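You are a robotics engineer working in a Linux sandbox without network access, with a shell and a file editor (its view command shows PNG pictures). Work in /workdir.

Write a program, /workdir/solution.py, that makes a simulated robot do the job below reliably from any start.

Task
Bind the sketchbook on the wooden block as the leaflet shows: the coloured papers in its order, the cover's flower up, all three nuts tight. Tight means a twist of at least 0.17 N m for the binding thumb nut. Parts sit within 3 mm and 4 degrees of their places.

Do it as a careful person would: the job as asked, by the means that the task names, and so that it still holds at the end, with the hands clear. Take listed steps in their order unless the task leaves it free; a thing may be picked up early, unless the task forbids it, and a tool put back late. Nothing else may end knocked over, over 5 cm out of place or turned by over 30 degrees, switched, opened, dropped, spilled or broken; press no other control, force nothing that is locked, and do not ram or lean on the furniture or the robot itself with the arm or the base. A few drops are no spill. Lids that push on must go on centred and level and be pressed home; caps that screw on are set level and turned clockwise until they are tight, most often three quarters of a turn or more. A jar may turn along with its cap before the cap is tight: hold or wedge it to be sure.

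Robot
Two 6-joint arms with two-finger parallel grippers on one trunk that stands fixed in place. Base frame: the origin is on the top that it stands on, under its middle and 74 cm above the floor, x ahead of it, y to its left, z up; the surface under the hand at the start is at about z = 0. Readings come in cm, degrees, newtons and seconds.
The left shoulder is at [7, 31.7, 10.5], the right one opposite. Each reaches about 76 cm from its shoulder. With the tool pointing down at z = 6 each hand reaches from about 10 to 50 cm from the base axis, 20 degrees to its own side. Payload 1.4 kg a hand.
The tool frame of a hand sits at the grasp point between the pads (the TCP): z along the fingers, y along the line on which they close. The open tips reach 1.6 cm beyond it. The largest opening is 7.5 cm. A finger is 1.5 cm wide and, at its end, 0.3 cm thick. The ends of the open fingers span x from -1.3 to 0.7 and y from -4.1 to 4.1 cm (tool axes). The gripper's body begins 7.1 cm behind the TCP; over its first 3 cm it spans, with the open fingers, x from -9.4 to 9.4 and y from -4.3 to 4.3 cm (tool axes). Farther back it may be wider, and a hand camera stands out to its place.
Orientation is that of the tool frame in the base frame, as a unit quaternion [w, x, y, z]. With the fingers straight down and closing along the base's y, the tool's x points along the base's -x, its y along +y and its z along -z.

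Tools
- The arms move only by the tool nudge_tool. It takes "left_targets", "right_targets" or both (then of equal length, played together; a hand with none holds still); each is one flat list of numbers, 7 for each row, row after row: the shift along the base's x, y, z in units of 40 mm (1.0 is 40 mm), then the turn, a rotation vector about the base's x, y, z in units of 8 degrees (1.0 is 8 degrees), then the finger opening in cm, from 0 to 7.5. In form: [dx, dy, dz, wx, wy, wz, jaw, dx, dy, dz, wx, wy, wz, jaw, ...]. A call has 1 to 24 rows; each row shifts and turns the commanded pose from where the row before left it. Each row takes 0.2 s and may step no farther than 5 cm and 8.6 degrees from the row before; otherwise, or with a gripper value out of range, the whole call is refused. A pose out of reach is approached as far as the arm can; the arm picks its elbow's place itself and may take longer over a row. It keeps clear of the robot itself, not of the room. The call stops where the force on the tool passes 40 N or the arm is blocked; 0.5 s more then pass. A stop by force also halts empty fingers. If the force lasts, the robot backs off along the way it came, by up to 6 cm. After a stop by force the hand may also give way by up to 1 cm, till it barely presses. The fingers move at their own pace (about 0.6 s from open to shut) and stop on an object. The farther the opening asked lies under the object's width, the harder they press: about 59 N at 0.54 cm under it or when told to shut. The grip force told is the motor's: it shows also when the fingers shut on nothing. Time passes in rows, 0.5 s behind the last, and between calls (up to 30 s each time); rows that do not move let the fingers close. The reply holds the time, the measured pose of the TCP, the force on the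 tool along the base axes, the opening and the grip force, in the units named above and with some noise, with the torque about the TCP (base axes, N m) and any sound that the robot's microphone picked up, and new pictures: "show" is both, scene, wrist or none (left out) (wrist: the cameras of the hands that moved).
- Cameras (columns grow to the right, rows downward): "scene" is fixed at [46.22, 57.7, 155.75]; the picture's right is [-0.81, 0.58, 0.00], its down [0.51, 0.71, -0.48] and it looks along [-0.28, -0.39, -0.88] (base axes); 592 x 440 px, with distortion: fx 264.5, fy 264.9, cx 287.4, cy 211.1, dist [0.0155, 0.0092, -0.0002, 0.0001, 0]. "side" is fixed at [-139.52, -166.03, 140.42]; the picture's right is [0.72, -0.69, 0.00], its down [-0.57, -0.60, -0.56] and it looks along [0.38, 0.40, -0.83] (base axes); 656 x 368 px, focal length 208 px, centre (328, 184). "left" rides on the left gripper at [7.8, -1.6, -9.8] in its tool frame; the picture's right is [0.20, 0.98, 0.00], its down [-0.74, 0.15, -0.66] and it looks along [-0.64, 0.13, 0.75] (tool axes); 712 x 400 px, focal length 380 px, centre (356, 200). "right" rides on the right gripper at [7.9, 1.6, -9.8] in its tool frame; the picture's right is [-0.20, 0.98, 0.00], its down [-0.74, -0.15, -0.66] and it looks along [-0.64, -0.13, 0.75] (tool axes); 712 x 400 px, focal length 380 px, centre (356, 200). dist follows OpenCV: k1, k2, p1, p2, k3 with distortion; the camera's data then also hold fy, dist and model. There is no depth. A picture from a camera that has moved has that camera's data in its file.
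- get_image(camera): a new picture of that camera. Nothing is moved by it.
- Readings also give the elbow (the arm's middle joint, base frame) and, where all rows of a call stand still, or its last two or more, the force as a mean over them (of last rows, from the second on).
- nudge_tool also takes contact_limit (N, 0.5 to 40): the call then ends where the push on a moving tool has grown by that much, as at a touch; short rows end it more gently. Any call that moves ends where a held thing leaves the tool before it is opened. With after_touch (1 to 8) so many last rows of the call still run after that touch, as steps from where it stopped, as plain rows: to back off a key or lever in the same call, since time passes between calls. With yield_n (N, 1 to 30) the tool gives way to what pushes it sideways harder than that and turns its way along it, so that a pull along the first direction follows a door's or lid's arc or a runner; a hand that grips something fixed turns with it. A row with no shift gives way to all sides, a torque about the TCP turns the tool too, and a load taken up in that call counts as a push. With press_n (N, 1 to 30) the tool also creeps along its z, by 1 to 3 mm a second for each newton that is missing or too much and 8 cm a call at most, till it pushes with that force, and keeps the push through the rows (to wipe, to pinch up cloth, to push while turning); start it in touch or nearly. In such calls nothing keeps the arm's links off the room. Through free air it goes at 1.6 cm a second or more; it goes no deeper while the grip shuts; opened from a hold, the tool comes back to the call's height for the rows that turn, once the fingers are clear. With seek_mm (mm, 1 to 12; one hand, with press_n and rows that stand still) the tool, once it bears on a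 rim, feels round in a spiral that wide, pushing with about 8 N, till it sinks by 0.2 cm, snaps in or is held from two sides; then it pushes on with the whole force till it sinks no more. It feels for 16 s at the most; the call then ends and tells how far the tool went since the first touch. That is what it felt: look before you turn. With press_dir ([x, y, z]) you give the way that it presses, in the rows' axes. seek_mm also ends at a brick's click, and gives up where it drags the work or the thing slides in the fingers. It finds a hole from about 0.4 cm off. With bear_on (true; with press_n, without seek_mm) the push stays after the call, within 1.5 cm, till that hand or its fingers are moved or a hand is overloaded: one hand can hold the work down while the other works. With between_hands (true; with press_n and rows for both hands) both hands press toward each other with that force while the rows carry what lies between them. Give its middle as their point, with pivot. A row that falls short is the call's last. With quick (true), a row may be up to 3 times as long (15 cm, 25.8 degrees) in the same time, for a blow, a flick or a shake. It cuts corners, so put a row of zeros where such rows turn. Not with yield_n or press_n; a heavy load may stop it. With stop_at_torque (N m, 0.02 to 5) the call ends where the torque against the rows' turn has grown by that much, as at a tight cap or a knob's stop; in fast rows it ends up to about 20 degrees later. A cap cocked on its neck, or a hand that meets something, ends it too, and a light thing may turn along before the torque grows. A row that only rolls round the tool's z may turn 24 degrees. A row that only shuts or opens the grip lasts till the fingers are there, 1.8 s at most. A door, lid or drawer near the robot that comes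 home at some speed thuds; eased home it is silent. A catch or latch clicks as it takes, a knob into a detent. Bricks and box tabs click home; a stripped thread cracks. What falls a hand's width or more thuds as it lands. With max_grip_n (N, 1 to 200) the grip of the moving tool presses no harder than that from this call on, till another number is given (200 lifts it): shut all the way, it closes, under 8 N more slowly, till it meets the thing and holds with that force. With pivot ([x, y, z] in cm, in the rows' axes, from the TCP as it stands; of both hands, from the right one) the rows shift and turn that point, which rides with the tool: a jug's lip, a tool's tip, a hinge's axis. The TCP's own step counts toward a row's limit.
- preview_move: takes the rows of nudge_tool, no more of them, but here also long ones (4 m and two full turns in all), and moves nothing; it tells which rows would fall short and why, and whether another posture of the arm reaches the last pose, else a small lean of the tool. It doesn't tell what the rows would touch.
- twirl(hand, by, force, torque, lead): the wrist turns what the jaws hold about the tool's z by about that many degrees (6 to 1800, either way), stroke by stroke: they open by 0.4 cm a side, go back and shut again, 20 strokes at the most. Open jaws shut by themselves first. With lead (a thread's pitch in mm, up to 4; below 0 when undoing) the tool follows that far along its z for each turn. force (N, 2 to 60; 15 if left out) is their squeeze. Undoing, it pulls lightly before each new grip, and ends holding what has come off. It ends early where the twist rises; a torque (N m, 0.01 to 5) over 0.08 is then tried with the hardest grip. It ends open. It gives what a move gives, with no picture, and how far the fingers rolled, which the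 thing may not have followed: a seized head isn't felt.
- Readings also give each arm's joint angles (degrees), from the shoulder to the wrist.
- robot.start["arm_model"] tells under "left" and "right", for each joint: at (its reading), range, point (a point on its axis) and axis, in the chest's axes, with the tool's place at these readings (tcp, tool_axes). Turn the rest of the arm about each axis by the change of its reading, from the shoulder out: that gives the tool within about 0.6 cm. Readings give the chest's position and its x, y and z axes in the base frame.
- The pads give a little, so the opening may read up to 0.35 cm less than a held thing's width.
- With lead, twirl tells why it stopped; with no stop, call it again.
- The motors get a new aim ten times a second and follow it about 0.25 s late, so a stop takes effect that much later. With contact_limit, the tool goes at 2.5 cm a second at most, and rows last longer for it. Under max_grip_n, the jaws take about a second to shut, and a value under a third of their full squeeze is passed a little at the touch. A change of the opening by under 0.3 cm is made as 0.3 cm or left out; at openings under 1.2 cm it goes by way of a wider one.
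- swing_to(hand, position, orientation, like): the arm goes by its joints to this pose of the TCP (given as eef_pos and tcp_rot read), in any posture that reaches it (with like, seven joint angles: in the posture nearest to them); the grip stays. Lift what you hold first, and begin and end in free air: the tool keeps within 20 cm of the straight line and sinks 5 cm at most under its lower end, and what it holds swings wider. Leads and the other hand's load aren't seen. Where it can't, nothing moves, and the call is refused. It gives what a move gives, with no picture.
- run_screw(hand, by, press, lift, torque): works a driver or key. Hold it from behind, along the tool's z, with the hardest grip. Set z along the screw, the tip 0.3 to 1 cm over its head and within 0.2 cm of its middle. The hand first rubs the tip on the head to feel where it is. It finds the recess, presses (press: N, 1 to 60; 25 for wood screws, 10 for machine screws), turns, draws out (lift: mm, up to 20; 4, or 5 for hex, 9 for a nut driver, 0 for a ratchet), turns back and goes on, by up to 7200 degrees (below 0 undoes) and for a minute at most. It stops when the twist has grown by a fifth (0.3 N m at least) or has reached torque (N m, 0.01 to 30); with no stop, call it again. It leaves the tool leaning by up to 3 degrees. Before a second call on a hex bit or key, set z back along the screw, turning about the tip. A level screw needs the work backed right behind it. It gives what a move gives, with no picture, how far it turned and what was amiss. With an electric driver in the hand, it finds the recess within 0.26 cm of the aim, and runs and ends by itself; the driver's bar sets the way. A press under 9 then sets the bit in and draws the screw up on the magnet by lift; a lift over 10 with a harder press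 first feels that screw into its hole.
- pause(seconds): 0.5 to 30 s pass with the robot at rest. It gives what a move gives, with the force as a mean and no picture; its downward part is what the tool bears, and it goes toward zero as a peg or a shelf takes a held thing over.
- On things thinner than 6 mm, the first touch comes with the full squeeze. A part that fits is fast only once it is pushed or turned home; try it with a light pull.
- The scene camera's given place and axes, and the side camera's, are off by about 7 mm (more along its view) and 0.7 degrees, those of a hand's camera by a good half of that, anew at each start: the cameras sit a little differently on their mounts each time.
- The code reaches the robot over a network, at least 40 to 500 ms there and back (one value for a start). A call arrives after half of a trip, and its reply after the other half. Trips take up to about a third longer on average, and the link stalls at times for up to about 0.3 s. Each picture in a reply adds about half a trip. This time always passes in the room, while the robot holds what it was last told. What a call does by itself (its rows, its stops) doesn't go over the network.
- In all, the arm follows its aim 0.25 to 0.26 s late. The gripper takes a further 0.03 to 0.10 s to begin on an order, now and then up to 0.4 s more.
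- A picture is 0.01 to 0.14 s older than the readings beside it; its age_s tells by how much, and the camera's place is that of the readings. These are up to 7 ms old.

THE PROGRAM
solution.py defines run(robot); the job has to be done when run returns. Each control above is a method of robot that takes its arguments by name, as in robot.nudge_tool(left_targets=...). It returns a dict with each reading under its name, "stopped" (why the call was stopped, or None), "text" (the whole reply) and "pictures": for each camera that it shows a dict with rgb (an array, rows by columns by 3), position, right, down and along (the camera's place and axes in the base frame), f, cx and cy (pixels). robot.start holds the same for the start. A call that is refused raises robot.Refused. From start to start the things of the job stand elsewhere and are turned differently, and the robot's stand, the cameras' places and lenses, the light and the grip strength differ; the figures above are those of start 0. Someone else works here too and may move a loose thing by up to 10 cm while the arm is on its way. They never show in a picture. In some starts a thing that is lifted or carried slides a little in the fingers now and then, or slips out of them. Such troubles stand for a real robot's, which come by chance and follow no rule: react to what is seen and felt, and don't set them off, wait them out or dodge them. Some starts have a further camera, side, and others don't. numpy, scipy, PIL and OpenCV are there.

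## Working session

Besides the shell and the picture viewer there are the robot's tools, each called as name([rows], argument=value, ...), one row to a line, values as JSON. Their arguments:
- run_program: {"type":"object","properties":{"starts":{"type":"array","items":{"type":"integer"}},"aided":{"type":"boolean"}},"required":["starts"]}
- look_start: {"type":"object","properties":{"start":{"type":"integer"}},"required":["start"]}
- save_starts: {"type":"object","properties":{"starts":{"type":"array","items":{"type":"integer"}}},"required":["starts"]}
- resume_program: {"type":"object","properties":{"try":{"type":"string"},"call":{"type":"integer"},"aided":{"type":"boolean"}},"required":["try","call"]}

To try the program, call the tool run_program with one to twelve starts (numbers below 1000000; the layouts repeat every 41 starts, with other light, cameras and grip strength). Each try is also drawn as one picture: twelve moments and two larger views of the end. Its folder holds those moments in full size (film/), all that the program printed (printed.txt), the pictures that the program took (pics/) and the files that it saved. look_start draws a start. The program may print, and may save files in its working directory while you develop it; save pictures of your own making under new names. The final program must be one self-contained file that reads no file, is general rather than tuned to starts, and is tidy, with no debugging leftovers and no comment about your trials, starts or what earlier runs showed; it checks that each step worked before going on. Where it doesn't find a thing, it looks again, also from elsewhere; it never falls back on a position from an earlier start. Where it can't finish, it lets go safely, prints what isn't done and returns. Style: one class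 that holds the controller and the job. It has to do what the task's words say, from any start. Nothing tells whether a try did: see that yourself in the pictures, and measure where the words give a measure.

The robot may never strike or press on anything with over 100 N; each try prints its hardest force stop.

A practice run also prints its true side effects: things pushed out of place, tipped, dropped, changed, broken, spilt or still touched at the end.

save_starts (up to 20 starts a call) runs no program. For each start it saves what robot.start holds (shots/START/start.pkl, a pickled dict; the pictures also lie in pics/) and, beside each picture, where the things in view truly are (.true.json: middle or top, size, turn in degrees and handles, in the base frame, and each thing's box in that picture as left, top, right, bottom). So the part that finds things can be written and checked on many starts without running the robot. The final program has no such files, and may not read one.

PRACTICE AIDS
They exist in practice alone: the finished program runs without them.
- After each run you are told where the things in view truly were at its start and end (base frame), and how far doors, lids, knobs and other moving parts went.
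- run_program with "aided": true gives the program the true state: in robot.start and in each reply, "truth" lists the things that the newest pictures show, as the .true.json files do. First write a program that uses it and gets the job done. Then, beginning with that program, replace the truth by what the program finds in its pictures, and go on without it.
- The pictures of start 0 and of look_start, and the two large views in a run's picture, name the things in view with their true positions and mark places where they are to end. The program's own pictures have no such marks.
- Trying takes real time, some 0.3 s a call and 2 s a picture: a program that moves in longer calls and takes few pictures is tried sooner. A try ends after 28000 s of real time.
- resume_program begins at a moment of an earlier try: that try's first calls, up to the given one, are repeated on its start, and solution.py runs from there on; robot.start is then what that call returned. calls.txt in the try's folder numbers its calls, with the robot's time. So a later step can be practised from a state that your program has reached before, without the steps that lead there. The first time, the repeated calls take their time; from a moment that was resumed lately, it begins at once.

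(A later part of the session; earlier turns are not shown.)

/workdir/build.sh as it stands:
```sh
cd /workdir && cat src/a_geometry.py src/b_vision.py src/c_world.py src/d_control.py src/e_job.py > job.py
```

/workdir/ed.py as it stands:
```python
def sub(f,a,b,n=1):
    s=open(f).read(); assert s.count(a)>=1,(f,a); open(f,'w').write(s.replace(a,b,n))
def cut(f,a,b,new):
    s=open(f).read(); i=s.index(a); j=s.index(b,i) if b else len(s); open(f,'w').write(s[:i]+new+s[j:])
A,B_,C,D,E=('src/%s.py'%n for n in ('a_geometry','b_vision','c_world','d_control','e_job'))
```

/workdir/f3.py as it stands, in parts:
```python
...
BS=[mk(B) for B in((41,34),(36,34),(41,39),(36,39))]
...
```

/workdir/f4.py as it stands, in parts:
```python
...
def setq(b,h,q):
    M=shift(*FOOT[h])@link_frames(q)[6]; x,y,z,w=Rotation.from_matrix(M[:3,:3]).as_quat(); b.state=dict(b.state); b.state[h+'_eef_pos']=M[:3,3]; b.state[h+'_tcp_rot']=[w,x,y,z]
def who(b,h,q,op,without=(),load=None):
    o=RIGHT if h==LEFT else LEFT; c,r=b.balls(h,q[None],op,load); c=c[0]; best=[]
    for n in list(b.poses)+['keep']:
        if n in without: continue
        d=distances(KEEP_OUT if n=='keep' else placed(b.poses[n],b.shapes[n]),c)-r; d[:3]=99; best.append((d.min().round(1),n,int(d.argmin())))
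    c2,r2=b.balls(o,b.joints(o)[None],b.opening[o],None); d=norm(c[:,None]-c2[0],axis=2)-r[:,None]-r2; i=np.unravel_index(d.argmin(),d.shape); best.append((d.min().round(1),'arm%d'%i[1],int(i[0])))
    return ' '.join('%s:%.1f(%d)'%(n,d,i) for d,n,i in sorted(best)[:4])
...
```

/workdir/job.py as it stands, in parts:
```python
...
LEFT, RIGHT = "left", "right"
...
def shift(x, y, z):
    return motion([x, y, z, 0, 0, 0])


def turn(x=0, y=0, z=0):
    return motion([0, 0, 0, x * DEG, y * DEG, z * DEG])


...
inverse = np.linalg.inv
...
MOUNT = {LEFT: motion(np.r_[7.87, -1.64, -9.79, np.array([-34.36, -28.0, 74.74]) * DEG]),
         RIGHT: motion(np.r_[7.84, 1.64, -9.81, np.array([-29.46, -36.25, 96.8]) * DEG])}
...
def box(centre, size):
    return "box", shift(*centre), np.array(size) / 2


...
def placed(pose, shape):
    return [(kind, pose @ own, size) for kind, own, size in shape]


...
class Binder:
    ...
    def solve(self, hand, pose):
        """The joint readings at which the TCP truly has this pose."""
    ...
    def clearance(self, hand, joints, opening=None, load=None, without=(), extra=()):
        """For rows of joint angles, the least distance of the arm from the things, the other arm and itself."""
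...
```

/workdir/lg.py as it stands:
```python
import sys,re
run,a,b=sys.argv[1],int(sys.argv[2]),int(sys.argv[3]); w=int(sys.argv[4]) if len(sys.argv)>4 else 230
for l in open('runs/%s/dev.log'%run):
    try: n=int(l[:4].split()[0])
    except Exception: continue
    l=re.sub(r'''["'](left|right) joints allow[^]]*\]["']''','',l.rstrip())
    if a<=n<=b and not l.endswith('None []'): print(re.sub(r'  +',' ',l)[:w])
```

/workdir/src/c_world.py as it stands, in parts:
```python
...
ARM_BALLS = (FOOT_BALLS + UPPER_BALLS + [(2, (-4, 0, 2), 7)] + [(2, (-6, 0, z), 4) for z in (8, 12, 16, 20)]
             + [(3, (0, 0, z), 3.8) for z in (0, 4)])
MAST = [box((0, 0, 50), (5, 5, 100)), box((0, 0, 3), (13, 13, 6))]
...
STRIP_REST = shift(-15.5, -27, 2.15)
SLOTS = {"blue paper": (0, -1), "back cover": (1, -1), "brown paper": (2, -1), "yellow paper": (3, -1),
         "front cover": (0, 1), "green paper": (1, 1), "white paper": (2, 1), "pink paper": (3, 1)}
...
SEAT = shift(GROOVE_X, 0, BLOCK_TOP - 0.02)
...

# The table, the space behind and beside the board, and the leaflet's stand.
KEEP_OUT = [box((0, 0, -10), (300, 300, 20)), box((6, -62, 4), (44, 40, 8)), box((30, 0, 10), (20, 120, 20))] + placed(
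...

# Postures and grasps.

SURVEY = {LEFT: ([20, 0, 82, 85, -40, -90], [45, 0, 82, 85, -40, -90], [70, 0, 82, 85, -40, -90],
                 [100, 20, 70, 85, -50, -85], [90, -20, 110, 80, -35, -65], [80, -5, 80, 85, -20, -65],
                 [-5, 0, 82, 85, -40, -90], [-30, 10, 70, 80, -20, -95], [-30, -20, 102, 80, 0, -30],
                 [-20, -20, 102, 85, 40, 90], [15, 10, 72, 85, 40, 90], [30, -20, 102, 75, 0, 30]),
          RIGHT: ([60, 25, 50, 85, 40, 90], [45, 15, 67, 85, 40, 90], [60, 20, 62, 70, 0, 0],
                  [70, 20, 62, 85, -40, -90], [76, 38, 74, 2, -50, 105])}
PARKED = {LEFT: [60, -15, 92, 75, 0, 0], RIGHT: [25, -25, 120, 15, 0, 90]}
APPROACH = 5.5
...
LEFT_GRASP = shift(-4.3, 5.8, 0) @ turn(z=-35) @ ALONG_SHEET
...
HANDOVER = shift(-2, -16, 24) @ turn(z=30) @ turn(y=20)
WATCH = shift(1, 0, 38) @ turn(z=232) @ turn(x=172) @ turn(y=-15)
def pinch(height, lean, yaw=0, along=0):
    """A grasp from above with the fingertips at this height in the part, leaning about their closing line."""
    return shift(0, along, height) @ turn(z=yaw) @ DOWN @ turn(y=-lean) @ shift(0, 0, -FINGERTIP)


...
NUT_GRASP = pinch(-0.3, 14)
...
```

```bash
cd /workdir && python3 lg.py 019_start90 655 830 200 | grep "TROUBLE\|detect\|sight\|MARK" | head -40; python3 lg.py 019_start90 0 30 300 | grep detect;  python3 lg.py 019_start91 594 630 170 | grep "!!" -B3
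```

```text
655 MARK nut 1 t 1030.1
658 sight nut 2 0.00 0 at [-8.83 6.31 1.48 | 0.00 0.00 135.00] d [0.00 0.00 0.00 | 0.00 0.00 0.00]
664 detect 2 1s [('nut 2', None)] truth [ 2.7 0. 10.4] y-28 t1 [-21.8 -15.2 1. ] y-144 t46 [-8.8 6.3 1.5] y-125 t0
669 detect 4 2s [('nut 2', None)]
677 detect 7 2s [('nut 2', None)] truth [-8.8 6.3 1.5] y-125 t0
687 detect 12 4s [('nut 2', None)]
687 TROUBLE the nut 2 was not found
692 detect 2 1s [('nut 2', None)] truth [ 2.7 0. 10.4] y-28 t1 [-21.8 -15.2 1. ] y-144 t46 [-8.8 6.3 1.5] y-125 t0
697 detect 4 2s [('nut 2', None)]
705 detect 7 3s [('nut 2', None)] truth [-8.8 6.3 1.5] y-125 t0
715 detect 12 4s [('nut 2', None)]
715 TROUBLE the nut 2 was not found
720 detect 2 1s [('nut 2', None)] truth [ 2.7 0. 10.4] y-28 t1 [-21.8 -15.2 1. ] y-144 t46 [-8.8 6.3 1.5] y-125 t0
725 detect 4 2s [('nut 2', None)]
733 detect 7 3s [('nut 2', None)] truth [-8.8 6.3 1.5] y-125 t0
743 detect 12 4s [('nut 2', None)]
743 TROUBLE the nut 2 was not found
748 detect 2 1s [('nut 2', '[-8.82 6.26 1.33 | 0.00 0.00 0.00]')] truth [ 2.7 0. 10.4] y-28 t1 [-21.8 -15.2 1. ] y-144 t46 [-8.8 6.3 1.5] y-125 t0
752 sight nut 2 0.00 0 at [-8.82 6.26 1.33 | 0.00 0.00 135.00] d [0.00 0.00 0.00 | 0.00 0.00 0.00]
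758 detect 2 1s [('nut 2', '[-8.84 6.29 1.41 | 0.00 0.00 0.00]')] truth [ 2.7 0. 10.4] y-28 t1 [-21.8 -15.2 1. ] y-144 t46 [-8.8 6.3 1.5] y-125 t0
762 sight nut 2 0.00 0 at [-8.84 6.29 1.41 | 0.00 0.00 135.00] d [0.00 0.00 0.00 | 0.00 0.00 0.00]
768 detect 2 1s [('nut 2', '[-8.83 6.26 1.35 | 0.00 0.00 0.00]')] truth [ 2.7 0. 10.4] y-28 t1 [-21.8 -15.2 1. ] y-144 t46 [-8.8 6.3 1.5] y-125 t0
772 sight nut 2 0.00 0 at [-8.83 6.26 1.35 | 0.00 0.00 135.00] d [0.00 0.00 0.00 | 0.00 0.00 0.00]
778 detect 2 1s [('nut 2', '[-8.81 6.25 1.29 | 0.00 0.00 0.00]')] truth [ 2.7 0. 10.4] y-28 t1 [-21.8 -15.2 1. ] y-144 t46 [-8.8 6.3 1.5] y-125 t0
781 sight nut 2 0.00 0 at [-8.81 6.25 1.29 | 0.00 0.00 135.00] d [0.00 0.00 0.00 | 0.00 0.00 0.00]
787 detect 2 1s [('nut 2', '[-8.80 6.25 1.36 | 0.00 0.00 0.00]')] truth [ 2.7 -0.1 10.4] y-28 t1 [-21.8 -15.2 1. ] y-144 t46 [-8.8 6.3 1.5] y-125 t0
790 sight nut 2 0.00 0 at [-8.80 6.25 1.36 | 0.00 0.00 135.00] d [0.00 0.00 0.00 | 0.00 0.00 0.00]
796 detect 2 1s [('nut 2', None)] truth [ 2.7 -0.1 10.4] y-28 t1 [-21.8 -15.2 1. ] y-144 t46 [-8.8 6.3 1.5] y-125 t0
801 detect 4 2s [('nut 2', None)]
809 detect 7 3s [('nut 2', None)] truth [-8.8 6.3 1.5] y-125 t0
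819 detect 12 4s [('nut 2', '[-8.79 6.26 1.45 | 0.00 0.00 0.00]')]
822 sight nut 2 0.00 0 at [-8.79 6.26 1.45 | 0.00 0.00 135.00] d [0.00 0.00 0.00 | 0.00 0.00 0.00]
823 TROUBLE the nut 2 could not be picked up
 25 detect 12 16s [('bar', '[-15.00 -3.10 1.28 | -0.13 -0.04 67.23]')] truth [-15. -3.1 3.5] y157 t0
 25 detect 12 5s [('nut 1', '[-6.83 14.00 1.50 | 0.00 0.00 0.00]'), ('nut 2', '[-8.83 6.31 1.48 | 0.00 0.00 0.00]'), ('nut 3', '[-21.72 -15.20 1.05 | 74.74 9.32 -160.15]')] truth [-6.8 14. 1.5] y-139 t0 [-8.8 6.3 1.5] y-124 t0
```

```bash
cd /workdir && python3 - <<'EOF'
from ed import *
sub(C,"+ [(3, (0, 0, z), 3.8) for z in (0, 4)])","+ [(3, (0, 0, z), 3.8) for z in (0, 4)] + [(3, (-7.3, 0, 7.4), 4.2)])")
cut(C,"# The table, the space behind","\n\n# Postures","""# The table, the cloth beside the board, the walls to the left and behind, and the leaflet's stand.
KEEP_OUT = [box((0, 0, -10), (300, 300, 20)), box((6, -62, 4), (44, 40, 8)), box((0, 56.5, 40), (200, 20, 100)),
            box((36, 0, 40), (20, 200, 100))] + placed(shift(10.5, 0, 0) @ turn(y=19), [box((5, 0, 14), (10, 46, 30))])
""")
EOF
sh build.sh; cat > c1.py <<'EOF'
from f4 import *
for b in BS:
    setq(b,RIGHT,PARKED[RIGHT]); b.poses['bar']=SEAT
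    print('survey',[ '%.1f'%c for c in b.clearance(LEFT,np.array(SURVEY[LEFT]+(PARKED[LEFT],),float))])
    setq(b,LEFT,PARKED[LEFT]); print('  right',['%.1f'%c for c in b.clearance(RIGHT,np.array(SURVEY[RIGHT]+(PARKED[RIGHT],),float))])
    for n in SLOTS:
        q=b.solve(LEFT,b.poses[n]@LEFT_GRASP); q2=b.solve(LEFT,b.poses[n]@LEFT_GRASP@shift(0,0,-APPROACH))
        if n in('pink paper','yellow paper','blue paper'): print('  ',n,q.round(),who(b,LEFT,q,2.6,[n]),'|',who(b,LEFT,q2,2.6,[n]))
    for nm,M in (('watch',WATCH@inverse(MOUNT[LEFT])),('handover',HANDOVER@LEFT_GRASP),('hand back',HANDOVER@LEFT_GRASP@shift(0,0,-4.5)),('strip',STRIP_REST@pinch(-.15,10,-90,-1.3)@shift(0,0,-APPROACH)),('strip',STRIP_REST@pinch(-.15,10,90,1.3)@shift(0,0,-APPROACH)))+tuple(('nut%d'%y,shift(2.7,p,10.6)@turn(z=y)@NUT_GRASP) for p in (-5.2,5.2) for y in (80,-60)):
        q=b.solve(LEFT,M); print('  ',nm,q.round(),who(b,LEFT,q,3.4,['bar','strip']))
EOF
python3 c1.py
```

```text
survey ['6.2', '6.2', '6.2', '3.5', '6.2', '6.2', '6.2', '4.9', '6.2', '6.2', '6.2', '6.2', '6.2']
  right ['6.2', '6.2', '6.2', '6.2', '3.9', '6.2']
   blue paper [-19.   1. 108.  58. -33.  67.] back cover:1.2(79) brown paper:4.8(91) board:5.9(40) keep:6.2(3) | back cover:2.9(41) keep:6.2(3) brown paper:6.4(41) yellow paper:10.3(41)
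   yellow paper [-14.  28.  74.  69. -34.  73.] brown paper:1.1(78) bar:3.1(23) keep:3.8(19) back cover:4.9(90) | brown paper:2.8(40) keep:5.3(19) back cover:6.5(40) bar:7.4(23)
   pink paper [ 24.  33.  67.  64.  32. -61.] white paper:1.1(79) bar:4.2(23) keep:4.7(19) green paper:4.8(91) | white paper:2.8(41) keep:6.2(3) green paper:6.4(41) bar:8.0(23)
   watch [  28.   -0.   88.   66.  -25. -101.] keep:6.2(3) board:11.2(3) front cover:15.5(105) green paper:15.8(104)
   handover [-48. -44. 138.  17.  39.  65.] keep:6.2(3) blue paper:11.3(38) board:11.6(3) back cover:12.1(38)
   hand back [-61. -49. 135.  31.  51.  57.] keep:6.2(3) board:11.9(3) blue paper:13.4(38) back cover:15.3(38)
   strip [-52.   7. 104.  61.  -6.  38.] blue paper:4.2(103) arm23:4.6(19) board:5.8(38) keep:6.2(3)
   strip [ -48.    6.  105.   76.    7. -138.] blue paper:4.2(102) board:5.8(38) keep:6.2(3) arm23:8.2(19)
   nut80 [ -2.  23.  77.  78.  14. -82.] block:4.3(40) keep:5.8(19) brown paper:6.0(23) yellow paper:6.1(23)
   nut-60 [ -2.  21.  80.  72. -12.  58.] block:4.3(40) keep:6.2(19) brown paper:8.7(92) yellow paper:8.7(104)
   nut80 [ 14.  24.  75.  75.  13. -66.] block:4.3(40) keep:6.2(3) white paper:8.8(105) board:9.1(39)
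   nut-60 [ 14.  25.  74.  77. -13.  73.] block:4.3(40) keep:6.2(19) green paper:6.8(23) front cover:7.3(23)
survey ['6.2', '6.2', '6.2', '3.5', '6.2', '6.2', '6.2', '4.9', '6.2', '6.2', '6.2', '6.2', '6.2']
  right ['6.2', '6.2', '6.2', '6.2', '3.9', '6.2']
   blue paper [-23.  -9. 118.  56. -32.  62.] back cover:1.2(79) brown paper:4.8(91) board:5.9(40) keep:6.2(3) | back cover:2.9(41) keep:6.2(3) brown paper:6.4(41) board:7.6(3)
   yellow paper [-16.  17.  90.  63. -34.  71.] brown paper:1.1(78) bar:3.1(23) keep:4.0(19) back cover:4.9(90) | brown paper:2.8(40) keep:5.4(19) back cover:6.5(40) bar:7.4(23)
   pink paper [ 27.  21.  84.  57.  31. -58.] white paper:1.1(79) bar:4.2(23) green paper:4.8(91) keep:4.9(19) | white paper:2.8(41) keep:6.2(3) green paper:6.4(41) board:7.7(3)
   watch [ 34.  -9.  95.  70. -27. -96.] keep:6.2(3) board:7.8(3) front cover:15.5(105) green paper:15.8(104)
   handover [-64. -49. 137.  31.  54.  54.] keep:6.2(3) board:8.3(3) blue paper:11.3(38) back cover:12.1(38)
   hand back [-84. -46. 128.  60.  69.  27.] keep:6.2(3) board:8.7(3) blue paper:13.4(38) back cover:15.3(38)
   strip [-59.   1. 111.  60.  -5.  30.] arm23:4.2(19) blue paper:4.2(103) board:5.8(38) keep:6.2(3)
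   strip [ -56.   -0.  112.   77.    6. -146.] blue paper:4.2(102) board:5.8(38) keep:6.2(3) arm23:7.7(19)
   nut80 [ -2.  11.  92.  74.  14. -82.] block:4.3(40) keep:5.8(19) brown paper:6.0(23) yellow paper:6.1(23)
   nut-60 [ -2.  10.  94.  68. -12.  57.] block:4.3(40) keep:6.2(19) board:7.6(3) brown paper:8.7(92)
   nut80 [ 16.  13.  90.  71.  13. -64.] block:4.3(40) keep:6.2(3) board:7.6(3) white paper:8.8(105)
   nut-60 [ 16.  14.  89.  73. -14.  76.] block:4.3(40) keep:6.2(3) green paper:6.8(23) front cover:7.3(23)
survey ['6.2', '6.2', '6.2', '6.2', '6.2', '6.2', '6.2', '4.9', '6.2', '6.2', '6.2', '6.2', '6.2']
  right ['6.2', '6.2', '6.2', '6.2', '3.9', '6.2']
   blue paper [-10.   0. 109.  64. -34.  78.] back cover:1.2(79) brown paper:4.8(91) board:5.9(40) keep:6.2(3) | back cover:2.9(41) keep:6.2(3) brown paper:6.4(41) yellow paper:10.3(41)
   yellow paper [ -7.  28.  74.  73. -35.  82.] brown paper:1.1(78) bar:3.1(23) keep:3.4(19) back cover:4.9(90) | brown paper:2.8(40) keep:4.9(19) back cover:6.5(40) bar:7.4(23)
   pink paper [ 30.  38.  59.  64.  30. -55.] white paper:1.1(79) bar:4.2(23) green paper:4.8(91) keep:5.2(19) | white paper:2.8(41) keep:6.2(3) green paper:6.4(41) bar:8.0(23)
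   watch [ 36.   7.  80.  71. -28. -93.] keep:6.2(3) board:11.4(3) front cover:15.5(105) green paper:15.8(104)
   handover [-32. -53. 141.  20.  24.  71.] keep:6.2(3) blue paper:11.3(38) board:11.3(3) back cover:12.1(38)
   hand back [-44. -60. 138.  33.  35.  66.] keep:6.2(3) board:11.5(3) blue paper:13.4(38) back cover:15.3(38)
   strip [-45.  -1. 112.  61.  -7.  44.] blue paper:4.2(103) board:5.8(38) keep:6.2(3) back cover:8.2(103)
   strip [ -40.   -1.  113.   75.    8. -131.] blue paper:4.2(102) board:5.8(38) keep:6.2(3) back cover:8.2(102)
   nut80 [  6.  23.  78.  76.  13. -74.] block:4.3(41) brown paper:6.0(23) keep:6.0(19) yellow paper:6.1(23)
   nut-60 [  6.  22.  78.  74. -13.  65.] block:4.3(40) keep:6.1(19) brown paper:8.7(92) yellow paper:8.7(104)
   nut80 [ 20.  27.  71.  75.  12. -59.] block:4.3(40) keep:6.2(3) white paper:8.8(105) board:9.1(39)
   nut-60 [ 21.  29.  68.  81. -14.  81.] block:4.3(41) keep:6.2(3) green paper:6.8(23) front cover:7.3(23)
survey ['6.2', '6.2', '6.2', '6.2', '6.2', '6.2', '6.2', '4.9', '6.2', '6.2', '6.2', '6.2', '6.2']
  right ['6.2', '6.2', '6.2', '6.2', '3.2', '6.2']
   blue paper [-12. -11. 119.  64. -34.  76.] back cover:1.2(79) brown paper:4.8(91) board:5.9(40) keep:6.2(3) | back cover:2.9(41) keep:6.2(3) brown paper:6.4(41) board:7.6(3)
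   yellow paper [ -8.  16.  91.  68. -35.  80.] brown paper:1.1(78) bar:3.1(23) keep:3.5(19) back cover:4.9(90) | brown paper:2.8(40) keep:4.9(19) back cover:6.5(40) bar:7.4(23)
   pink paper [ 33.  26.  77.  55.  29. -51.] white paper:1.1(79) bar:4.2(23) green paper:4.8(91) keep:5.5(19) | white paper:2.8(41) keep:6.2(3) green paper:6.4(41) board:7.7(3)
   watch [ 42.  -1.  88.  74. -31. -87.] keep:6.2(3) board:7.9(3) front cover:15.5(105) green paper:15.8(104)
   handover [-50. -62. 140.  33.  41.  64.] keep:6.2(3) board:8.0(3) blue paper:11.3(38) back cover:12.1(38)
   hand back [-79. -59. 131.  62.  66.  37.] keep:6.2(3) board:8.6(3) blue paper:13.4(38) back cover:15.3(38)
   strip [-53.  -8. 119.  61.  -6.  36.] blue paper:4.2(103) board:5.8(38) keep:6.2(3) arm23:7.9(19)
   strip [ -49.   -9.  120.   77.    7. -139.] blue paper:4.2(102) board:5.8(38) keep:6.2(3) back cover:8.2(102)
   nut80 [  6.  11.  92.  72.  13. -73.] block:4.3(40) brown paper:6.0(23) keep:6.0(19) yellow paper:6.1(23)
   nut-60 [  7.  11.  93.  71. -13.  66.] block:4.3(40) keep:6.1(19) board:7.6(3) brown paper:8.7(92)
   nut80 [ 23.  16.  86.  70.  12. -56.] block:4.3(40) keep:6.2(3) board:7.7(3) white paper:8.8(105)
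   nut-60 [ 24.  18.  84.  77. -14.  84.] block:4.3(40) keep:6.2(3) green paper:6.8(23) front cover:7.3(23)
```

```bash
cd /workdir && python3 - <<'EOF'
import re,glob,numpy as np
np.set_printoptions(precision=2,suppress=True,linewidth=170)
num=r'(-?[\d.]+)'
for f in sorted(glob.glob('runs/019_*/dev.log')):
    L=open(f).read().split('\n'); D=[];Lc=[];T=[]
    for i,l in enumerate(L):
        if 'sight' in l and ('paper' in l or 'cover' in l) and 'locate right' in L[i-1]:
            m=re.findall(r'\[([^\]]*)\]',l); at=np.array(m[0].replace('|','').split(),float); D.append(np.array(m[1].replace('|','').split(),float)); 
            Lc.append(np.array(re.findall(r'\[([^\]]*)\]',L[i-1])[0].replace('|','').split(),float))
            if len(m)>2: T.append(at[:3]-np.array(m[2].split(),float))
    if D: print(f[9:16],len(D),'d max',np.abs(D).max(0),'loc',np.abs(Lc).max(0),'vs truth',np.abs(T).max(0))
EOF
python3 lg.py 019_start85 73 124 150 | grep -v locate; grep MARK runs/019_start85/dev.log
```

```text
start84 8 d max [0.3  0.25 0.16 1.51 0.66 3.38] loc [0.19 0.1  0.1  0.12 0.17 0.29] vs truth [0.11 0.07 0.11]
start85 8 d max [0.19 0.17 0.1  0.44 0.35 0.2 ] loc [0.11 0.07 0.05 0.07 0.26 0.28] vs truth [0.04 0.07 0.1 ]
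start87 8 d max [0.1  0.15 0.07 0.5  0.4  0.23] loc [0.14 0.09 0.05 0.11 0.09 0.33] vs truth [0.07 0.09 0.12]
start88 8 d max [0.14 0.38 0.14 1.14 0.36 2.73] loc [0.23 0.1  0.09 0.23 0.31 0.45] vs truth [0.1  0.08 0.09]
start89 5 d max [0.14 0.17 0.17 0.44 0.27 0.2 ] loc [0.14 0.08 0.06 0.1  0.11 0.3 ] vs truth [0.05 0.07 0.08]
start90 8 d max [0.18 0.22 0.11 0.66 0.33 0.26] loc [0.13 0.08 0.11 0.1  0.14 0.27] vs truth [0.11 0.07 0.13]
start91 8 d max [0.25 0.19 0.13 0.57 0.69 0.34] loc [0.2  0.09 0.09 0.19 0.17 0.41] vs truth [0.09 0.06 0.07]
start92 4 d max [0.27 0.32 0.23 0.99 0.77 3.65] loc [0.19 0.05 0.07 0.08 0.18 0.35] vs truth [0.1  0.09 0.14]
start93 8 d max [0.13 0.07 0.12 0.38 0.47 0.18] loc [0.27 0.19 0.08 0.16 0.14 0.33] vs truth [0.06 0.08 0.09]
 73 sight bar 0.88 274 at [2.66 -0.00 5.90 | -0.08 0.53 0.16] d [-0.04 -0.00 0.02 | -0.08 0.53 0.16] truth [2.7 0. 8. ] y90 t0
 73 MARK seat_bar t 130.5
 73 MARK clear_nuts t 130.5
 74 jaws left 2.6 F[-1. -0. -1.] T[ 0.05 -0.04 0.01] w2.56 g 0.0
 74 route left 1 vias to [-13. 8. 90. 72. -33. 74.] 0.1s
 76 sight back cover 0.91 220 at [-3.16 -25.52 6.80 | -0.03 89.51 0.05] d [0.04 -0.02 0.00 | 0.01 -0.49 0.05] truth [ -3.2 -25.5 6.8] y90 t90
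 79 line left [ -3.21 -19.72 11.1 ] err [0.08 -0.02 -0.06 | 0.00 0.01 -0.08] F[-0. -0. -1.] T[ 0.01 -0.02 0.02] w2.56 room 31
 80 jaws left 0 F[ 1. -1. 1.] T[ 0.05 0.05 -0.02] w0.21 g 54.1
 81 through left 6 err [-0.05 0.08 -0.18 | 0.32 0.12 -0.09] F[ 0. 0. -1.] T[ 0. 0.01 -0.04] w0.21 g 53.8
 81 route left 0 vias to [-49. -44. 138. 16. 41. 62.] 0.0s
 83 jaws right 2.6 F[-0. -1. 0.] T[0.02 0.02 0. ] w2.65 g 0.0
 83 route right 0 vias to [38. 17. 75. 13. 36. 91.] 0.1s
 85 sight back cover 0.96 207 at [-1.86 -16.03 24.00 | -5.38 19.92 29.12] d [0.02 0.10 -0.01 | -0.44 0.14 -0.20] truth [ -1.9 -16.1 24.1] y119 t160
 85 route right 1 vias to [ 45. -6. 115. -1. 6. 93.] 0.0s
 88 line right [ -3.4 -23.21 25.83] err [-0.04 0.02 0.10 | 0.03 -0.19 -0.14] F[-1. -2. -0.] T[-0.02 -0.04 0.05] w2.65 room 25
 89 jaws right 0 F[-1. -1. 1.] T[-0.04 0.07 0.04] w0.21 g 54.3
 90 jaws left 2.6 F[ 0. -1. 1.] T[0.03 0.02 0. ] w2.60 g 0.0
 91 step left [-4.30 0.50 1.24 | 0.00 0.00 0.00] went [-4.19 0.39 1.53 | 0.40 -0.97 -0.20] F[ 1. 0. -2.] T[-0.01 -0.04 -0.03] w2.60
 91 route left 2 vias to [ 28. -1. 89. 64. -24. -103.] 0.3s
 94 jaws left 7.5 F[-2. -1. -2.] T[ 0.01 -0.03 0. ] w7.50 g 0.0
 95 sight bar 1.00 69 at [2.66 0.00 5.88 | -0.00 -0.00 0.10] d [-0.04 0.00 -0.00 | -0.00 -0.00 0.10] truth [2.7 0. 8. ] y90 t0
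 95 route right 1 vias to [ 75. 48. 88. -45. -54. 90.] 0.2s
 97 sight back cover 0.99 184 at [-2.45 0.07 13.57 | -1.06 1.66 0.25] d [-0.13 0.01 -0.09 | -0.29 -0.41 -0.10] truth [-2.4 0.1 13.6] y90 t178
 98 step right [0.30 -0.06 -1.57 | 1.06 0.20 -0.14] went [0.31 -0.07 -1.41 | 0.83 -0.08 -0.26] F[ 0. -1. 0.] T[-0.06 -0.01 0. ] w0.21
 99 sight back cover 0.98 183 at [-2.36 0.08 12.23 | -0.25 1.65 0.14] d [-0.25 0.11 -0.02 | -0.02 0.06 0.14] truth [-2.3 0.1 12.3] y90 t178
100 sight back cover 0.98 183 at [-2.36 0.08 12.22 | -0.30 1.64 0.13] d [0.00 0.00 -0.01 | -0.05 -0.00 -0.01] truth [-2.3 0.1 12.3] y90 t178
101 step right [0.22 -0.08 -1.00 | 0.30 0.21 -0.02] went [0.28 -0.14 -1.11 | 0.27 0.11 -0.30] F[-1. -2. 1.] T[-0.07 0.05 -0.01] w0.21
102 sight back cover 0.96 181 at [-1.98 -0.09 11.14 | -0.28 1.65 -0.16] d [0.07 -0.01 0.00 | -0.25 -0.10 0.01] truth [-2. -0.1 11.2] y90 t178
103 step right [-0.09 0.04 0.06 | 0.20 0.15 0.19] went [-0.06 0.04 0.01 | 0.05 0.07 0.06] F[-0. -2. 2.] T[-0.04 0.02 -0.03] w0.21
104 sight back cover 0.95 179 at [-1.98 -0.09 11.13 | -0.35 1.66 -0.16] d [0.07 -0.04 -0.01 | -0.12 -0.06 -0.06] truth [-2. -0.1 11.2] y90 t178
105 step right [-0.09 0.04 0.06 | 0.25 0.14 0.19] went [-0.06 0.02 0.05 | 0.81 0.35 0.27] F[ 0. 3. -1.] T[-0.02 0.02 -0.01] w0.21
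106 sight back cover 0.95 178 at [-2.06 -0.01 11.21 | 0.64 1.91 0.11] d [0.01 0.03 -0.02 | 0.18 -0.10 -0.01] truth [-2. 0. 11.2] y90 t178
107 step right [-0.06 0.01 0.06 | -0.45 -0.02 -0.01] went [-0.06 0.06 -0.02 | -0.11 -0.02 0.12] F[ 1. -0. -1.] T[ 0.01 -0.02 0. ] w0.21
108 sight back cover 0.94 177 at [-2.06 -0.01 11.16 | 0.55 1.94 0.10] d [0.07 -0.06 -0.02 | 0.02 0.04 -0.13] truth [-2. 0. 11.2] y90 t178
109 step right [-0.05 0.00 0.09 | -0.39 -0.04 0.00] went [-0.06 0.08 0.03 | -0.32 -0.19 0.01] F[ 0. -0. -2.] T[-0.04 0.01 0.02] w0.21
110 sight back cover 0.93 175 at [-2.05 0.01 11.18 | 0.29 1.75 0.11] d [0.06 -0.06 0.00 | 0.06 0.00 0.01] truth [-2. 0. 11.2] y90 t178
111 step right [-0.06 -0.01 0.07 | -0.20 0.09 -0.00] went [0.01 -0.03 0.05 | -0.54 0.38 -0.00] F[ 0. 1. -1.] T[-0.02 0.04 -0.03] w0.21
112 sight back cover 0.92 173 at [-2.06 -0.02 11.12 | -0.23 2.34 0.09] d [-0.01 0.00 -0.02 | 0.01 0.21 -0.01] truth [-2. 0. 11.1] y90 t178
113 line right [-7.19 -5.57 10.5 ] err [-0.11 -0.02 0.18 | -0.05 0.44 0.06] F[-2. -3. 2.] T[-0.09 0.02 0. ] w0.21 room 27
114 sight back cover 0.91 170 at [-2.21 -0.03 10.27 | 0.28 1.97 0.21] d [0.05 -0.00 0.05 | 0.34 -0.34 0.04] truth [-2.2 0. 10.3] y90 t178
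115 line right [-7.21 -5.55 9.62] err [-0.01 0.01 0.11 | 0.23 -0.59 -0.07] F[-1. -1. 1.] T[-0.07 -0.01 0.02] w0.21 room 28
116 sight back cover 0.93 172 at [-2.14 0.05 9.42 | 0.23 1.26 -0.00] d [-0.04 0.05 0.04 | 0.00 -0.02 0.06] truth [-2.1 0. 9.5] y90 t178
117 line right [-7.17 -5.6 8.69] err [0.01 -0.03 -0.01 | -0.32 -0.11 0.10] F[-0. -1. 2.] T[-0.06 0.05 -0.02] w0.21 room 27
118 sight back cover 0.96 175 at [-2.15 -0.04 8.24 | -0.37 1.91 -0.03] d [-0.05 -0.01 -0.03 | -0.05 0.15 -0.12] truth [-2.1 0. 8.3] y90 t178
119 line right [-7.11 -5.6 7.8 ] err [0.04 0.01 -0.03 | -0.26 0.06 -0.14] F[1. 2. 1.] T[-0.11 0.03 0. ] w0.21 room 27
120 sight back cover 0.96 174 at [-2.13 0.04 7.31 | -0.42 1.94 -0.02] d [-0.08 0.04 -0.04 | -0.16 0.01 0.12] truth [-2.1 0. 7.4] y90 t178
121 jaws right 1.0 F[ 0. -1. 1.] T[-0.05 0.01 0.05] w1.01 g 0.1
122 through right 3 err [-0.08 0.14 0.16 | 1.15 -0.27 0.17] F[ 1. 2. -2.] T[ 0.02 -0.04 0.01] w1.01 g 0.1
122 route right 1 vias to [ 25. -25. 120. 15. 0. 90.] 0.1s
124 sight back cover 0.97 197 at [-2.19 -0.19 5.96 | 0.05 -0.19 0.77] d [-0.09 -0.19 -0.09 | 0.05 -0.19 0.77] truth [-2.2 -0.2 6.1] y91 t180
124 MARK back cover t 203.1
 26 MARK survey_left t 63.3
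 39 MARK survey_right t 97.0
 73 MARK seat_bar t 130.5
 73 MARK clear_nuts t 130.5
124 MARK back cover t 203.1
180 MARK white paper t 280.5
233 MARK yellow paper t 358.8
285 MARK pink paper t 433.1
329 MARK blue paper t 500.3
377 MARK green paper t 569.5
426 MARK brown paper t 637.8
477 MARK front cover t 709.8
518 MARK lay_strip t 758.8
544 MARK nut 1 t 794.0
664 MARK nut 1 t 995.4
688 MARK nut 2 t 1024.0
794 MARK nut 2 t 1238.8
816 MARK nut 3 t 1266.0
907 MARK nut 3 t 1464.3
```

```bash
cd /workdir; ls; wc -l src/*.py; cat build.sh; cat ed.py; cat solution.py
```

```text
__pycache__
aik.py
armv.py
bar.txt
build.sh
c1.py
cal7.pkl
cams5.pkl
dev.py
devrun.py
devtools.py
ed.py
f1.py
f2.py
f3.py
f4.py
f5.py
f6.py
f7.py
feas.py
feas2.py
finger.pkl
fitdim.py
g1.py
g10.py
g11.py
g12.py
g2.py
g3.py
g4.py
g5.py
g6.py
g7.py
g8.py
g9.py
h0.py
h1.py
h10.py
h11.py
h2.py
h2b.py
h3.py
h4.py
h5.py
h6.py
h7.py
h8.py
h9.py
h9b.py
job.py
kin.py
layouts.pkl
lg.py
m.png
m2.png
mont.py
moved.py
o0.txt
o1.txt
p1.py
p10.py
p2.py
p3.py
p4.py
p5.py
p6.py
p7.py
p8.py
p9.py
pics
probe_rows.pkl
runs
shots
solution.py
src
src_v1
src_v2
start0
summ.py
summ2.py
summ3.py
t1.py
t2.py
t3.py
t4.py
t5.py
t6.py
t7.py
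t8.py
t9.py
top.log
vis.py
zoom.py
  131 src/a_geometry.py
  262 src/b_vision.py
  196 src/c_world.py
  335 src/d_control.py
  562 src/e_job.py
 1486 total
cd /workdir && cat src/a_geometry.py src/b_vision.py src/c_world.py src/d_control.py src/e_job.py > job.py
def sub(f,a,b,n=1):
    s=open(f).read(); assert s.count(a)>=1,(f,a); open(f,'w').write(s.replace(a,b,n))
def cut(f,a,b,new):
    s=open(f).read(); i=s.index(a); j=s.index(b,i) if b else len(s); open(f,'w').write(s[:i]+new+s[j:])
A,B_,C,D,E=('src/%s.py'%n for n in ('a_geometry','b_vision','c_world','d_control','e_job'))
import sys; sys.path.insert(0,'/workdir')
from devrun import *
class A(Dev):
    def nutyaw(s,name):
        s.robot.get_image(camera=LEFT); c=s.poses[name][:3,3]+s.B()
        t=[t for t in s.tr(name) if norm(np.array(t['centre'])-c)<1.5]
        return t[0]['yaw'] if t else None
    def tighten(s,name):
        for k in range(18):
            s.regrip(name,25)
            if not s.turn_nut(name,STROKE_START,STROKE_END,stop_at_torque=.12): break
        s.log('TIGHT',name,'stroke',k,'yaw %.0f'%s.hand_yaw(),s.trs(name))
        i=NUTS.index(name); done=False
        for rep in range(3):
            s.regrip(name,(25,45,200)[i]); y=STROKE_START; out=[(round(s.hand_yaw()),s.state['left_ft_torque'][2],s.nutyaw(name))]
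            for j in range(14):
                s.turn_nut(name,y,y-10); y-=10; t=s.state['left_ft_torque'][2]; out.append((round(s.hand_yaw()),t)+((s.nutyaw(name),) if j%4==3 else ()))
                if t>(.35,.55,.9)[i]: done=True; break
            s.log('RAMP',name,out,s.nutyaw(name),s.stat(LEFT))
            if done: break
        s.jaws(LEFT,3.4); s.sight([s.look(LEFT)],name,spread(0.15,(3,3,0.01)),step=.12)
        s.back_off(LEFT,3)
def run(robot):
    s=A(Proxy(robot))
    try: s.work()
    except Exception: traceback.print_exc(limit=-3,file=sys.stdout)
    print('t',s.robot.t,'cpu',time.process_time())
```

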